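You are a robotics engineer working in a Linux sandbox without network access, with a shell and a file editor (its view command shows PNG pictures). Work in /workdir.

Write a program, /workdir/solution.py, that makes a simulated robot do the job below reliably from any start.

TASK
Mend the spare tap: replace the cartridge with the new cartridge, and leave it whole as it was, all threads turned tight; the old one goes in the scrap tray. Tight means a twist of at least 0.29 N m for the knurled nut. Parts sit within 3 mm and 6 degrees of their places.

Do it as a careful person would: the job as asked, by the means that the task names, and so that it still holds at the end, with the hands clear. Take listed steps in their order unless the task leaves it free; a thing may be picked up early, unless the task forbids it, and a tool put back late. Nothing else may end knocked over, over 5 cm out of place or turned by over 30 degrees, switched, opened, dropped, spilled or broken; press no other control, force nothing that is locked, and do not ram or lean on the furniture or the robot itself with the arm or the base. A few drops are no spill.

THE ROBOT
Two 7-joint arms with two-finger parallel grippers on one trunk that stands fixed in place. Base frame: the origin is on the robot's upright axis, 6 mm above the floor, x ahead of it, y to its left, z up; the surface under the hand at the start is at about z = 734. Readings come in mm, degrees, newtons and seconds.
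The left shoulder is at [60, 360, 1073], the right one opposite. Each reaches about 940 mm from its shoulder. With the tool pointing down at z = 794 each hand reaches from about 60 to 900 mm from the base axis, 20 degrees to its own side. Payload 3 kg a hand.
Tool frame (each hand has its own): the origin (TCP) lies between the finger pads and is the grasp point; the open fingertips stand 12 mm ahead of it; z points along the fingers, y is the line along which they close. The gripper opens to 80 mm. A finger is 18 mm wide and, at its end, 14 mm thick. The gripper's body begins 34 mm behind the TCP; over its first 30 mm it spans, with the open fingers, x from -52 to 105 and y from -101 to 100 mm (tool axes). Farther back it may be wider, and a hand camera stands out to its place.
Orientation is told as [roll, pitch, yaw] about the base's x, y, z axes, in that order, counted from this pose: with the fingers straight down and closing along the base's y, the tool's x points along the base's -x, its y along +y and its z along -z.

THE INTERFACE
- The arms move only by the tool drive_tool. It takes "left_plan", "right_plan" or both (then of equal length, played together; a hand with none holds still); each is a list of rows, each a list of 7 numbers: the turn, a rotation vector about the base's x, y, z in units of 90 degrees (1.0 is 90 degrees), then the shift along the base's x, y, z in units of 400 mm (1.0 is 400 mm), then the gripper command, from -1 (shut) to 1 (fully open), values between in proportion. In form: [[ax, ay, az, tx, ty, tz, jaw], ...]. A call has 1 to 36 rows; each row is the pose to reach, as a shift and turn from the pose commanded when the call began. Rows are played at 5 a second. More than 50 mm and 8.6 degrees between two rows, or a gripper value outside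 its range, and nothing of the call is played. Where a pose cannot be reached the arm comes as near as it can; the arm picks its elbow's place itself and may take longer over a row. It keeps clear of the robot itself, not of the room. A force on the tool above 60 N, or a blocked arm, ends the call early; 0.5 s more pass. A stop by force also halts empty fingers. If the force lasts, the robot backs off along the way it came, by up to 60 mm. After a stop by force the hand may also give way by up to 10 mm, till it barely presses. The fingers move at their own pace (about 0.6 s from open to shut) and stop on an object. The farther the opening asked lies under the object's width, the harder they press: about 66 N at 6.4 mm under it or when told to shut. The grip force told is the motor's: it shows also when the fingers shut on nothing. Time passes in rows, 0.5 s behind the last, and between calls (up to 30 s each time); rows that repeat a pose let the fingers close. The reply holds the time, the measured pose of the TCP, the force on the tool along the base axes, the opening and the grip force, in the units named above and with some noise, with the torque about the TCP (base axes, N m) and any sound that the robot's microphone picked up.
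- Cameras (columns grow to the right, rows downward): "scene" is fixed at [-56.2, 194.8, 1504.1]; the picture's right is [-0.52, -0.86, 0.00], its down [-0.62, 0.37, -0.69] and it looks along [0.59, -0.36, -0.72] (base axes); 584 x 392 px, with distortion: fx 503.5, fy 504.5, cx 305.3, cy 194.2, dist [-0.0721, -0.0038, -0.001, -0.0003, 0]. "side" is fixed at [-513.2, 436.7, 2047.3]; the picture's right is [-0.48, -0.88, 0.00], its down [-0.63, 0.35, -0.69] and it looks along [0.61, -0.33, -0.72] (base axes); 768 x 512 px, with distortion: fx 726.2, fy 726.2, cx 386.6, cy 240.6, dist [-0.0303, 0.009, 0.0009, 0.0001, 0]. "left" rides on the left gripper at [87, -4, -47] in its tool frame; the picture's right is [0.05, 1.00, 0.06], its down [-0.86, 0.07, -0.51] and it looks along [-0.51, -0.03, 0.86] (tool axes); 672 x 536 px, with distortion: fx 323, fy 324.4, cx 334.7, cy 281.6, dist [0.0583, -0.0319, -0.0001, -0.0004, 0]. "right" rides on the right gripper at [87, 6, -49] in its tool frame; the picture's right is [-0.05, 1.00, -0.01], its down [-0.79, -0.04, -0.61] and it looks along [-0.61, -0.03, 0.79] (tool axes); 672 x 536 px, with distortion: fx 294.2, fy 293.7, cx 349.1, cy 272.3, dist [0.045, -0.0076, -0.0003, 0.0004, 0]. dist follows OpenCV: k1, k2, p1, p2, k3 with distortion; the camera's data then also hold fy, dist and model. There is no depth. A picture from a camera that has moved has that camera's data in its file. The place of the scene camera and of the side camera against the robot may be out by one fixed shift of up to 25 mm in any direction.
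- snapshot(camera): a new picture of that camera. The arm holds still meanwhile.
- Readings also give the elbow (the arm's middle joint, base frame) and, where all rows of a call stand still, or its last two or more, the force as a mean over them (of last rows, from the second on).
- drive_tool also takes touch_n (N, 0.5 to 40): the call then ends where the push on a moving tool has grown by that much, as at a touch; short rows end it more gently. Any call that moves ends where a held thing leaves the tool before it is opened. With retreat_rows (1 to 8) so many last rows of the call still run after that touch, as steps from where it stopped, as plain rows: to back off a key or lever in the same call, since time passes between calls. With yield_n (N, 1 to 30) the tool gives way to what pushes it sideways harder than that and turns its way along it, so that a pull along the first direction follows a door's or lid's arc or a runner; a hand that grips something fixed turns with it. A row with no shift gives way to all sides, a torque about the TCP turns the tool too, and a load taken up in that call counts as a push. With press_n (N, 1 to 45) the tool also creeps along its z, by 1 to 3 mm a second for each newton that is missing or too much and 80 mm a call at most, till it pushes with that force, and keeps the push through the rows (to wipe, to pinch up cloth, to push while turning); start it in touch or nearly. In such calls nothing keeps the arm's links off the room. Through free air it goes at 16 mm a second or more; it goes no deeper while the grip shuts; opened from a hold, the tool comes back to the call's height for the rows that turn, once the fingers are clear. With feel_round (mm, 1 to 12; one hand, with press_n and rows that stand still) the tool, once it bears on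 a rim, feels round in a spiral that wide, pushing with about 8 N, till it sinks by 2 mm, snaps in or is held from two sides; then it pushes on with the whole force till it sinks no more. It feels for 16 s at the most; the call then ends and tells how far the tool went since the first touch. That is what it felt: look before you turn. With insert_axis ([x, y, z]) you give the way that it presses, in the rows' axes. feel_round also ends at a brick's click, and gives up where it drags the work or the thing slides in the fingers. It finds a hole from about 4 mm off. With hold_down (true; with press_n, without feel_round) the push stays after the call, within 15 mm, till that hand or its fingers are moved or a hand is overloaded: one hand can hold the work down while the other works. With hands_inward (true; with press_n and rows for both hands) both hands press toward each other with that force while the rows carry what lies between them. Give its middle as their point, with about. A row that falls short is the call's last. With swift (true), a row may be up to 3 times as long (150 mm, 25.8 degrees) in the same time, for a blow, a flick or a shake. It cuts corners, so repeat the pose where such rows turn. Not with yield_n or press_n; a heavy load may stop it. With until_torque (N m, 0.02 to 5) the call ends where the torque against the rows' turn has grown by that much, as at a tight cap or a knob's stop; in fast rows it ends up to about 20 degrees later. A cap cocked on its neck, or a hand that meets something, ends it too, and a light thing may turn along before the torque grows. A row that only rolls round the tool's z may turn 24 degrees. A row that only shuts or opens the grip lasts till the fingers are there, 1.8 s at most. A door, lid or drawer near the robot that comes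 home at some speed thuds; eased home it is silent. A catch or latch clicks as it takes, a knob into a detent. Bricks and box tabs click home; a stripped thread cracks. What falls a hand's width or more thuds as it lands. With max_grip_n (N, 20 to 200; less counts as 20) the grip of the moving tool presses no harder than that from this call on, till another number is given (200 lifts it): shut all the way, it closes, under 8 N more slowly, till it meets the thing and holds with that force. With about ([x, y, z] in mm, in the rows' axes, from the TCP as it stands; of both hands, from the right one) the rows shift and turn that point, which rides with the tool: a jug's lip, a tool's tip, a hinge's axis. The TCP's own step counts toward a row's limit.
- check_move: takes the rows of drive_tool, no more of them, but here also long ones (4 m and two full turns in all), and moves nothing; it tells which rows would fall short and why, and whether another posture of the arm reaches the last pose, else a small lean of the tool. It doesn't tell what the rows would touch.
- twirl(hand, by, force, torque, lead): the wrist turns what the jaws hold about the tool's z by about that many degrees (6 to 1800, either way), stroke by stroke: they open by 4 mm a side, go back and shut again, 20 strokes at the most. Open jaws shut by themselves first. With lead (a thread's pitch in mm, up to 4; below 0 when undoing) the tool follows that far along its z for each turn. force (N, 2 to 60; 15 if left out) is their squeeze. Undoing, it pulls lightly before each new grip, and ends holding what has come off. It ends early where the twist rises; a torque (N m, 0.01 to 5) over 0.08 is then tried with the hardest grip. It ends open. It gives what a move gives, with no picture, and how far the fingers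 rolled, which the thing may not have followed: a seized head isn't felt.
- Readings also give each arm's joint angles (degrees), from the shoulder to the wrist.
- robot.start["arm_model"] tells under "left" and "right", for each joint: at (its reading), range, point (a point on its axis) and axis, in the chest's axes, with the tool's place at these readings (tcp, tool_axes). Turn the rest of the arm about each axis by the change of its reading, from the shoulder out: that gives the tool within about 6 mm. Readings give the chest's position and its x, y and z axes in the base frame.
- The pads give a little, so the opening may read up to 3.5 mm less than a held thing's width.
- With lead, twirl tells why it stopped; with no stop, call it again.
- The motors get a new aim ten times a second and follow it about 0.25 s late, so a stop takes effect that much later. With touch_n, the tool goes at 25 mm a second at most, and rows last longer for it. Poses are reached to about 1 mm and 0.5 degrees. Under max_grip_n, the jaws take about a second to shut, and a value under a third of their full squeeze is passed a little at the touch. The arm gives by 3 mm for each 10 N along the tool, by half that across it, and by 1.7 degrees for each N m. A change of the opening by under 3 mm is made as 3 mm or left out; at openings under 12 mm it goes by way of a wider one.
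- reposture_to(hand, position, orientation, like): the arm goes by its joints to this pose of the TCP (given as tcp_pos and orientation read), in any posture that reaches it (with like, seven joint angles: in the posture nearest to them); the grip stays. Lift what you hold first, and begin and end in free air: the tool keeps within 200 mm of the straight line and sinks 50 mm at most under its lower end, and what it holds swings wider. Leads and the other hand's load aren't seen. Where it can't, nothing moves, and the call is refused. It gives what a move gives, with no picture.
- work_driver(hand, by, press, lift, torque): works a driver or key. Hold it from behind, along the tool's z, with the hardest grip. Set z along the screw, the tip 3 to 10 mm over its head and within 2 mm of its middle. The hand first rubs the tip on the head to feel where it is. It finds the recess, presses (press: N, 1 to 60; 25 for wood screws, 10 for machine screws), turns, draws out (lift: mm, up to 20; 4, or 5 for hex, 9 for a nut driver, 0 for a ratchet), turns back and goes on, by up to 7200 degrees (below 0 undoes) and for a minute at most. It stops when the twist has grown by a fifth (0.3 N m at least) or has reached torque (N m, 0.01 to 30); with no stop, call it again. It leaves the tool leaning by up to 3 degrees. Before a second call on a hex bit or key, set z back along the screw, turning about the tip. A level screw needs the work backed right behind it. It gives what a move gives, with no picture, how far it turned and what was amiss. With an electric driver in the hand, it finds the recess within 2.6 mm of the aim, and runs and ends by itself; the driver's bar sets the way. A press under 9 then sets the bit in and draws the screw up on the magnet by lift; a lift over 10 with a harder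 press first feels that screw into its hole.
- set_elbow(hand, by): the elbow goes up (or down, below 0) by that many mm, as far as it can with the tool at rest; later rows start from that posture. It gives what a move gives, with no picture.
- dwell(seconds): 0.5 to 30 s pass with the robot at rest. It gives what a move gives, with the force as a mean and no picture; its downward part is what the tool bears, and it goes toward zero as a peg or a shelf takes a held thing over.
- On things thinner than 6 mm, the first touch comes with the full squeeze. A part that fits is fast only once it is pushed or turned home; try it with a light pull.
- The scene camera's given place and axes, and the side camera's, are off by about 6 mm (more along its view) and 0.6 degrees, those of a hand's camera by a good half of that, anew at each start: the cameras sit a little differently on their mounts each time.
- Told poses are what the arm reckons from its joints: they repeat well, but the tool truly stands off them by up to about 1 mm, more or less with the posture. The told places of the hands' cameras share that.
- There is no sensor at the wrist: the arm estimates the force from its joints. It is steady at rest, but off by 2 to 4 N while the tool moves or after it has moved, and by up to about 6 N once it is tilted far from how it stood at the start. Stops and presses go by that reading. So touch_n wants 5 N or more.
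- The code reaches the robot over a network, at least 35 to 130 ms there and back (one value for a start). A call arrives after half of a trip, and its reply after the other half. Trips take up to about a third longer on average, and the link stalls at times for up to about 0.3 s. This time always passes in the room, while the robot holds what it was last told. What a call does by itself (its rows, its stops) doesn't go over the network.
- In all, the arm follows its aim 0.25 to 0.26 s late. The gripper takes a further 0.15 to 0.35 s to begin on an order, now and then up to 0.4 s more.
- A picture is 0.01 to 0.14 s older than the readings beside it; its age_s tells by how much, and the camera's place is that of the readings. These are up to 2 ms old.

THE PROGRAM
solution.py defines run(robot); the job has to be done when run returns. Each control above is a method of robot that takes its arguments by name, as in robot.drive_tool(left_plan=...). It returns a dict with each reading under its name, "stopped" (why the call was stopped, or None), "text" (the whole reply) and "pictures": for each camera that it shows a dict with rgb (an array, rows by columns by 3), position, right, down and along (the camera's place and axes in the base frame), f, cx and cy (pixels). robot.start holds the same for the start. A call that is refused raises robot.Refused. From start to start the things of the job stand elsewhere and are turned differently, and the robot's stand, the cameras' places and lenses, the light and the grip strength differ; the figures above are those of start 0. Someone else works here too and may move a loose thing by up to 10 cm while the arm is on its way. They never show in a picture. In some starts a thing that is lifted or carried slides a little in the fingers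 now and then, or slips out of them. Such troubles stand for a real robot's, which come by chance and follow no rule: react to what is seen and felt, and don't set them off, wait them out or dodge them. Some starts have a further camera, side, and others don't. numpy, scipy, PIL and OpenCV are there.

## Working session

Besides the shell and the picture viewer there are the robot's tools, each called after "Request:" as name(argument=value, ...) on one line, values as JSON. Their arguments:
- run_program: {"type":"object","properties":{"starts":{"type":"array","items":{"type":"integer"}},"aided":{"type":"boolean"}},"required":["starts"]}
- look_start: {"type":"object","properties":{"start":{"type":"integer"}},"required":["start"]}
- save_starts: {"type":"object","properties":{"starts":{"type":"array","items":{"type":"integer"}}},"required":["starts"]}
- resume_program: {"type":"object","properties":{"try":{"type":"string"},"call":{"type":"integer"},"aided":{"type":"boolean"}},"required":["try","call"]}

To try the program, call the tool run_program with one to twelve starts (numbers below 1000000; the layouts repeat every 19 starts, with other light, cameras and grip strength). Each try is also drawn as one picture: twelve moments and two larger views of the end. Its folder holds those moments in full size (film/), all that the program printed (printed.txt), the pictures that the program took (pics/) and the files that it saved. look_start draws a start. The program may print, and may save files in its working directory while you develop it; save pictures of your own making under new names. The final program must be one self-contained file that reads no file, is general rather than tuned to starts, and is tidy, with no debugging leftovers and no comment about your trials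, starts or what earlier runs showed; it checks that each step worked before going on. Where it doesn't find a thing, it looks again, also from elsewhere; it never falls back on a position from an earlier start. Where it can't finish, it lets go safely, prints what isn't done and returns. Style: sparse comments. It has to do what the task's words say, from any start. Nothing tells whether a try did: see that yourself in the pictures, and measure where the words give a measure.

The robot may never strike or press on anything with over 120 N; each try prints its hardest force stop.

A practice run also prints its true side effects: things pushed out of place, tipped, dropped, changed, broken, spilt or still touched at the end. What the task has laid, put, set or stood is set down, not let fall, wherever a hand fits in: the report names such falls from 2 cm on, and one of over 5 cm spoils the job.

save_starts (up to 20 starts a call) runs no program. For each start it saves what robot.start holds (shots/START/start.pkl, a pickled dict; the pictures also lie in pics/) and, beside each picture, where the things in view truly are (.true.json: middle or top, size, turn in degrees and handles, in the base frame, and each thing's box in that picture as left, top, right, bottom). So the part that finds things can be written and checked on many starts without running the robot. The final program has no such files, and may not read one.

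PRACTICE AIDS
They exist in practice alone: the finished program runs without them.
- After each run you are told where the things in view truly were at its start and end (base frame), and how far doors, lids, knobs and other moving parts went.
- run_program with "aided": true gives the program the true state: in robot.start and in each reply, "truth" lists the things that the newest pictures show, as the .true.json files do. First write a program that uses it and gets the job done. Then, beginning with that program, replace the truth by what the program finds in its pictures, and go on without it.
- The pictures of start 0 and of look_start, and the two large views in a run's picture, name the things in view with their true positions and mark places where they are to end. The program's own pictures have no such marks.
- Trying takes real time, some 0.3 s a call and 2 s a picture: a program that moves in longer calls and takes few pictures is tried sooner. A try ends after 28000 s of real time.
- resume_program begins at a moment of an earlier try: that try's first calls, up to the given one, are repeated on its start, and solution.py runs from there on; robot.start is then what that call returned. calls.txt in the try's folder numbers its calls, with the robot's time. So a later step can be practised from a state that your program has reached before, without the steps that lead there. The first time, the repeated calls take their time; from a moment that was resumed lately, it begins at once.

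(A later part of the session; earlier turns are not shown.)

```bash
        yaw = self.strokes()[0] if part is NUT else wrap(pose.yaw)
        self.grasp(part, pose, pose.pos + bench.grip_height(part) * Z, yaw)
        if part is NUT:
            self.unscrew()
        hand.go(z=hand.aim[2] + 28, step=2.5)
        hand.go(z=max(hand.aim[2], self.safe_height([hand.aim])), step=15, hold=1)
        self.measure_hold()

    def put_on(self):
        """Brings the held part over the tap and lowers it onto its seat."""
        hand, bench, part = self.hand, self.bench, self.held
        entry, seat = at(bench.tap.pos, bench.level(NECK_TOP if part is NEW else STEM_TOP)), bench.level(part.seat)

        def over(gap):
            yaw = self.strokes()[1] if part is NUT else hand.nearest_yaw(entry, bench.tap.yaw - self.hold.yaw)
            return entry + gap * Z - turned(yaw) @ self.hold.pos, yaw

        tcp, yaw = over(14)
        self.fly(tcp, yaw, tcp[2])
        self.measure_hold()
        tcp, yaw = over(6)
        hand.settle(tcp, yaw)
        nudges = ((0, 0, 0), (1, 0, 2.5), (-1, 0, -2.5), (0, 1, 0), (0, -1, 0), (2, 0, -2.5), (-2, 0, 2.5),
                  (0, 0, 5), (0, 0, -5))
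        for ahead, aside, turn in nudges:
            hand.move(tcp + turned(yaw) @ (ahead, aside, 0), yaw=yaw + turn * bool(part.core))
            hand.move(z=seat - self.hold.pos[2] - 9, step=3, touch_n=part.push)
            if not self.gripping(part):
                raise Mishap('it slipped out of the fingers')
            if self.foot[2] > seat + 2.5:
                self.measure_hold()
            if self.foot[2] < seat + {NUT: 7.0, RING: 2.5}.get(part, 5.0):
                return
            hand.move(z=hand.aim[2] + 3)
        raise Mishap('it did not go on')

    def screw_on(self):
        """Runs the nut down, then turns it against its seat till the twist is well over what is asked."""
        hand = self.hand
        low, high = self.strokes()
        hand.move(z=hand.aim[2] - 2.5)
        for _ in range(9):
            if not hand.move(self.bench.tap.pos, hand.aim[2] - 1, low, until_torque=0.5):
                most = 0.0
                while hand.yaw > low - 10 and hand.move(yaw=hand.yaw - 1.2, hold=2):
                    most = max(most, hand.twist)
                    if most > 2.7 * TIGHT or (most > 1.7 * TIGHT and hand.twist < most - 0.05):
                        return most
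            self.regrip(hand.pos[2], high)
        raise Mishap('it did not come tight')

    def press(self, part):
        """Pushes a loosely set part home with the fingertips."""
        hand, seat = self.hand, self.bench.seat(part)
        top = seat.pos[2] + part.height * self.bench.scale + FINGERTIPS
        hand.settle(at(seat.pos, hand.aim[2]), hand.yaw, jaw=20 if part is DOME else 0)
        hand.go(hold=4)
        hand.go(z=top + 10, step=8, hold=1)
        rest = hand.push
        for depth in range(3, 36, 3):
            if not hand.move(z=top - depth, step=2, hold=1) or 'snap' in hand.sounds or hand.push - rest > 47:
                break
        hand.move(z=top + 25, step=5)
        hand.go(jaw=self.bench.gape(part))

    def sits_home(self, part):
        pose = self.on_tap(part)
        if pose is None:
            return False
        slack = 0.9 if part in (DOME, HANDLE) and 'snap' not in self.hand.sounds else 1.8
        return pose.pos[2] - self.seats[OLD if part is NEW else part] < slack

    # The steps

    def remove(self, part):
        if part not in self.bench.places:
            pose = self.on_tap(part)
            if pose is None:
                self.find(part)
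            else:
                self.seats.setdefault(part, pose.pos[2])
                self.take_off(part, pose)
                self.park()

    def scrap(self, part):
        for _ in range(5):
            pose = self.find(part)
            self.find_tray(self.tray_looks())
            if self.bench.in_tray(pose.place(part.middle), 36):
                return
            self.shift(part)
        raise Mishap('it is not in the tray')

    def fit(self, part):
        self.remove(part)
        self.pick(part)
        self.hand.sounds = ''
        self.put_on()
        if part is NUT:
            print(f'The nut is tightened with {self.screw_on():.2f} N m.')
        self.release()
        if (part in (DOME, HANDLE) and 'snap' not in self.hand.sounds) or (part is NEW and not self.sits_home(part)):
            self.press(part)
        if not self.sits_home(part):
            raise Mishap('it does not sit in its place')

    def recover(self):
        """Empties the hand and draws it back."""
        hand, part = self.hand, self.held
        if not (part and self.gripping(part)):
            self.held = None
            hand.move(jaw=max(hand.jaw, hand.opening + 15), hold=3)
            hand.back_off(40, step=10)
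        elif apart(self.foot, self.bench.tap.pos) < 12 and self.foot[2] < self.bench.stack(part)[:, 2].max() - 4:
            self.release()
        else:
            self.park(hand.lean)

    def persist(self, words, step, *args):
        for attempt in range(6):
            try:
                if attempt:
                    self.recover()
                return step(*args)
            except Mishap as mishap:
                print(f'Trying to {words}: {mishap}.')
        raise Stuck(f'could not {words}')

    def steps(self):
        return [('find the tap, the tray and the new cartridge', self.survey),
                *((f'take off the {part.name}', self.remove, part) for part in (HANDLE, DOME, NUT, RING, OLD)),
                ('put the old cartridge in the scrap tray', self.scrap, OLD),
                *((f'fit the {part.name}', self.fit, part) for part in (NEW, RING, NUT, DOME, HANDLE)),
                ('see that the old cartridge is still in the tray', self.scrap, OLD)]


def run(robot):
    job = Job(robot)
    steps = job.steps()
    try:
        while steps:
            job.persist(*steps[0])
            del steps[0]
        print('The tap is mended.')
    except (Stuck, robot.Refused) as trouble:
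        print(f'Stopped: {trouble}. Not done: {"; ".join(step[0] for step in steps)}.')
        with suppress(Mishap, robot.Refused):
            job.recover()
    with suppress(Mishap, robot.Refused):
        job.hand.stow()
'''
open('/workdir/src/d_job.py','w').write(new)
p='/workdir/src/a_vision.py'; s=open(p).read()
s=s.replace("from dataclasses","from contextlib import suppress\nfrom dataclasses").replace("PITCH = 1.5\n","PITCH, TIGHT = 1.5, 0.29\n")
open(p,'w').write(s)
p='/workdir/dev/wrap.py'; s=open(p).read()
s=s.replace("if name == 'find_tap' and r: more = f'{_fmt(j.tap)} scale {j.scale:.3f}","b = j and j.bench\n        if name == 'find_tap' and r: more = f'{_fmt(b.tap)} scale {b.scale:.3f}").replace("j.level","b.level")
s=s.replace("dict(tap=j.tap, tray=j.tray, new=j.places.get(NEW), scale=j.scale, mount=j.hand.mount, neutral=j.neutral, mat=j.mat, room=j.room, cloud=j.cloud)","dict(tap=b.tap, tray=b.tray, new=b.places.get(NEW), scale=b.scale, mount=j.hand.mount, neutral=b.neutral, mat=b.mat, room=b.room, cloud=b.cloud)")
s=s.replace("('fly', 'look_at')","('fly', 'look_at', 'look_round')")
open(p,'w').write(s)
p='/workdir/dev/build.sh'; s=open(p).read()
import re
s=re.sub(r"_TRACE_JOB='[^']*'","_TRACE_JOB='find_tap map_table measure_hold on_tap take_off set_down find_standing find pick put_on screw_on scrap fit park hunt inspect shift press recover remove'",s)
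s=s.replace("rib_contrast'","rib_contrast changed_spots'")
open(p,'w').write(s)
EOF
dev/build.sh; python3 -m pyflakes solution.py 2>&1 | head
```

```text
bash: line 145: git: command not found
1329 solution.py
python3.13: No module named pyflakesbash: git: command not found
Traceback (most recent call last):
  File "<stdin>", line 1, in <module>
FileNotFoundError: [Errno 2] No such file or directory: '/workdir/src/d_job.py'
```

Request:
run_program(starts=[14,15], aided=true)

```text
start 14: the program ran to its end; ended at 42 s after 25 calls; force stops 0; side effects: none; picture: runs/016_start14/film.png
truly, at the start (base frame, mm): new cartridge middle [574.0, 56.0, 770.0], turned -49.0 degrees; cover dome middle [488.0, -25.0, 830.0], turned -96.0 degrees; mixer handle middle [457.0, -22.0, 869.0], turned -96.0 degrees; scrap top [493.0, -172.0, 738.0], turned -82.0 degrees; pink soap bottle middle [610.0, -340.0, 783.0], turned -108.0 degrees; palm brush middle [400.0, -317.0, 771.0], turned -90.0 degrees; pink pump head middle [497.0, -374.0, 745.0], turned -124.0 degrees; green soap bottle middle [602.0, -439.0, 783.0], turned -64.0 degrees; scrap tray middle [493.0, -172.0, 746.0], turned -82.0 degrees; cream gift box right inner wall middle [478.0, 290.0, 735.0], turned to 0.0 degrees (shut 90.0, open 0.0); cream gift box right wall top middle [476.0, 322.0, 735.0], turned to 0.0 degrees (shut 90.0, open 0.0); cream gift box right outer wall middle [474.0, 354.0, 735.0], turned to -0.0 degrees (shut 90.0, open 0.0); cream gift box right back ear middle [557.0, 368.0, 735.0], turned to 0.0 degrees (shut 90.0, open 0.0); cream gift box right front ear middle [389.0, 357.0, 735.0], turned to -0.0 degrees (shut 90.0, open 0.0); cream gift box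 right lid wing middle [643.0, 385.0, 735.0], turned to 0.0 degrees (shut 90.0, open 0.0); cream gift box middle [466.0, 477.0, 735.0], turned -86.0 degrees
truly, at the end (base frame, mm): new cartridge middle [574.0, 56.0, 770.0], turned -49.0 degrees; cover dome middle [488.0, -25.0, 830.0], turned -96.0 degrees; mixer handle middle [457.0, -22.0, 869.0], turned -96.0 degrees; scrap top [493.0, -172.0, 738.0], turned -82.0 degrees; scrap tray middle [493.0, -172.0, 746.0], turned -82.0 degrees; spare tap leaflet middle [797.0, -27.0, 867.0], turned -113.0 degrees; palm brush middle [400.0, -317.0, 771.0], turned -90.0 degrees; cream gift box right inner wall middle [478.0, 290.0, 735.0], turned to 0.0 degrees (shut 90.0, open 0.0); pink soap bottle middle [610.0, -340.0, 783.0], turned -108.0 degrees; cream gift box right wall top middle [476.0, 322.0, 735.0], turned to 0.0 degrees (shut 90.0, open 0.0); pink pump head middle [497.0, -374.0, 745.0], turned -124.0 degrees; drip grid middle [396.0, -575.0, 745.0], turned -103.0 degrees; cream gift box right outer wall middle [474.0, 354.0, 735.0], turned to -0.0 degrees (shut 90.0, open 0.0); cream gift box right front ear middle [389.0, 357.0, 735.0], turned to -0.0 degrees (shut 90.0, open 0.0); cream gift box right back ear middle [557.0, 368.0, 735.0], turned to 0.0 degrees (shut 90.0, open 0.0)
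truly, parts that move: cream gift box right inner wall turns from 90 (shut) to 0 (open) degrees: 0 at the start, 0 to 0 on the way, 0 at the end; cream gift box right wall top turns from 90 (shut) to 0 (open) degrees: 0 at the start, 0 to 0 on the way, 0 at the end; cream gift box right outer wall turns from 90 (shut) to 0 (open) degrees: -0 at the start, -0 to -0 on the way, -0 at the end; cream gift box right back ear turns from 90 (shut) to 0 (open) degrees: 0 at the start, 0 to 0 on the way, 0 at the end; cream gift box right front ear turns from 90 (shut) to 0 (open) degrees: -0 at the start, -0 to -0 on the way, -0 at the end; cream gift box right lid wing turns from 90 (shut) to 0 (open) degrees: 0 at the start, 0 to 0 on the way, 0 at the end; cream gift box back wall turns from 90 (shut) to 0 (open) degrees: -0 at the start, -0 to -0 on the way, -0 at the end; cream gift box front wall turns from 90 (shut) to 0 (open) degrees: 0 at the start, 0 to 0 on the way, 0 at the end
!! 25 find_tap  [486.5, -24.7, 854.7] TypeError('Hand.settle() takes 3 positional arguments but 4 were given')
Traceback (most recent call last):
  File "solution.py", line 1326, in run
    try: _run(_R[0])
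         ~~~~^^^^^^^
  File "solution.py", line 1233, in run
    job.mend()
    ~~~~~~~~^^
  File "solution.py", line 1220, in mend
    self.survey()
    ~~~~~~~~~~~^^
  File "solution.py", line 838, in survey
    if any(self.find_tap(guess.pos) for guess in guesses[:3]):
       ~~~^^^^^^^^^^^^^^^^^^^^^^^^^^^^^^^^^^^^^^^^^^^^^^^^^^^
  File "solution.py", line 838, in <genexpr>
    if any(self.find_tap(guess.pos) for guess in guesses[:3]):
           ~~~~~~~~~~~~~^^^^^^^^^^^
  File "solution.py", line 1303, in traced
    try: r = fn(*a, **k)
             ~~^^^^^^^^^
  File "solution.py", line 866, in find_tap
    hand.settle(top, top[2] + 32, 0, jaw=0)
    ~~~~~~~~~~~^^^^^^^^^^^^^^^^^^^^^^^^^^^^
TypeError: Hand.settle() takes 3 positional arguments but 4 were given

calls 25 t 41.7 cpu 12

start 15: the program ran to its end; ended at 47 s after 25 calls; force stops 0; side effects: none; picture: runs/016_start15/film.png
truly, at the start (base frame, mm): new cartridge middle [537.0, 101.0, 769.0], turned 77.0 degrees; cover dome middle [468.0, 34.0, 833.0], turned -89.0 degrees; mixer handle middle [436.0, 34.0, 874.0], turned -89.0 degrees; scrap top [493.0, -91.0, 736.0], turned -102.0 degrees; palm brush middle [505.0, -262.0, 768.0], turned -77.0 degrees; pink soap bottle middle [646.0, -282.0, 781.0], turned -81.0 degrees; green soap bottle middle [579.0, -379.0, 781.0], turned -73.0 degrees; cream gift box right lid wing middle [503.0, 316.0, 733.0], turned to 0.0 degrees (shut 90.0, open 0.0); pink pump head middle [479.0, -325.0, 742.0], turned -100.0 degrees; cream gift box right back ear middle [421.0, 346.0, 733.0], turned to 0.0 degrees (shut 90.0, open 0.0); scrap tray middle [493.0, -91.0, 744.0], turned -102.0 degrees; cream gift box right wall top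 middle [328.0, 349.0, 733.0], turned to 0.0 degrees (shut 90.0, open 0.0); cream gift box right inner wall middle [313.0, 321.0, 733.0], turned to 0.0 degrees (shut 90.0, open 0.0); cream gift box right outer wall middle [343.0, 378.0, 733.0], turned to -0.0 degrees (shut 90.0, open 0.0); cream gift box lid middle [550.0, 408.0, 733.0], turned to -0.0 degrees (shut 90.0, open 0.0); cream gift box back wall middle [476.0, 447.0, 733.0], turned to -0.0 degrees (shut 90.0, open 0.0)
truly, at the end (base frame, mm): new cartridge middle [537.0, 101.0, 769.0], turned 77.0 degrees; cover dome middle [468.0, 34.0, 833.0], turned -89.0 degrees; mixer handle middle [436.0, 34.0, 874.0], turned -89.0 degrees; scrap top [493.0, -91.0, 736.0], turned -102.0 degrees; scrap tray middle [493.0, -91.0, 744.0], turned -102.0 degrees; spare tap leaflet middle [770.0, 94.0, 864.0], turned -94.0 degrees; palm brush middle [505.0, -262.0, 768.0], turned -77.0 degrees; cream gift box right lid wing middle [503.0, 316.0, 733.0], turned to 0.0 degrees (shut 90.0, open 0.0); cream gift box right back ear middle [421.0, 346.0, 733.0], turned to 0.0 degrees (shut 90.0, open 0.0); cream gift box right inner wall middle [313.0, 321.0, 733.0], turned to 0.0 degrees (shut 90.0, open 0.0); pink soap bottle middle [646.0, -282.0, 781.0], turned -81.0 degrees; cream gift box right wall top middle [328.0, 349.0, 733.0], turned to 0.0 degrees (shut 90.0, open 0.0); pink pump head middle [479.0, -325.0, 742.0], turned -100.0 degrees; cream gift box right outer wall middle [343.0, 378.0, 733.0], turned to -0.0 degrees (shut 90.0, open 0.0); cream gift box tuck flap middle [621.0, 371.0, 733.0], turned to -0.0 degrees (shut 90.0, open 0.0); drip grid middle [421.0, -497.0, 742.0], turned -92.0 degrees
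truly, parts that move: cream gift box right lid wing turns from 90 (shut) to 0 (open) degrees: 0 at the start, 0 to 0 on the way, 0 at the end; cream gift box right back ear turns from 90 (shut) to 0 (open) degrees: 0 at the start, 0 to 0 on the way, 0 at the end; cream gift box right wall top turns from 90 (shut) to 0 (open) degrees: 0 at the start, 0 to 0 on the way, 0 at the end; cream gift box right inner wall turns from 90 (shut) to 0 (open) degrees: 0 at the start, 0 to 0 on the way, 0 at the end; cream gift box right outer wall turns from 90 (shut) to 0 (open) degrees: -0 at the start, -0 to -0 on the way, -0 at the end; cream gift box lid turns from 90 (shut) to 0 (open) degrees: -0 at the start, -0 to -0 on the way, -0 at the end; cream gift box back wall turns from 90 (shut) to 0 (open) degrees: -0 at the start, -0 to -0 on the way, -0 at the end; cream gift box tuck flap turns from 90 (shut) to 0 (open) degrees: -0 at the start, -0 to -0 on the way, -0 at the end
!! 25 find_tap  [467.7, 34.6, 861.5] TypeError('Hand.settle() takes 3 positional arguments but 4 were given')
Traceback (most recent call last):
  File "solution.py", line 1326, in run
    try: _run(_R[0])
         ~~~~^^^^^^^
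  File "solution.py", line 1233, in run
    job.mend()
    ~~~~~~~~^^
  File "solution.py", line 1220, in mend
    self.survey()
    ~~~~~~~~~~~^^
  File "solution.py", line 838, in survey
    if any(self.find_tap(guess.pos) for guess in guesses[:3]):
       ~~~^^^^^^^^^^^^^^^^^^^^^^^^^^^^^^^^^^^^^^^^^^^^^^^^^^^
  File "solution.py", line 838, in <genexpr>
    if any(self.find_tap(guess.pos) for guess in guesses[:3]):
           ~~~~~~~~~~~~~^^^^^^^^^^^
  File "solution.py", line 1303, in traced
    try: r = fn(*a, **k)
             ~~^^^^^^^^^
  File "solution.py", line 866, in find_tap
    hand.settle(top, top[2] + 32, 0, jaw=0)
    ~~~~~~~~~~~^^^^^^^^^^^^^^^^^^^^^^^^^^^^
TypeError: Hand.settle() takes 3 positional arguments but 4 were given

calls 25 t 46.4 cpu 16
```

```bash
ls -t /tmp/bash_jobs.$UID/ | head -3; for d in $(ls -t /tmp/bash_jobs.$UID/ | head -3); do ls -la /tmp/bash_jobs.$UID/$d; done; wc -l /workdir/src/*
```

```text
6e2ffbabf4a7
total 20
drwx------ 2 agent agent 4096 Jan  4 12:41 .
drwx------ 3 agent agent 4096 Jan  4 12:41 ..
-rw-r--r-- 1 agent agent    5 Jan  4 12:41 pid
-rw-r--r-- 1 agent agent    0 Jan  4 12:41 stderr
-rw-r--r-- 1 agent agent   13 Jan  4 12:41 stdout
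-rw-r--r-- 1 agent agent  311 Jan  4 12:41 waiter
  448 /workdir/src/a_vision.py
  157 /workdir/src/b_hand.py
  145 /workdir/src/c_bench.py
  486 /workdir/src/c_job.py
 1236 total
```

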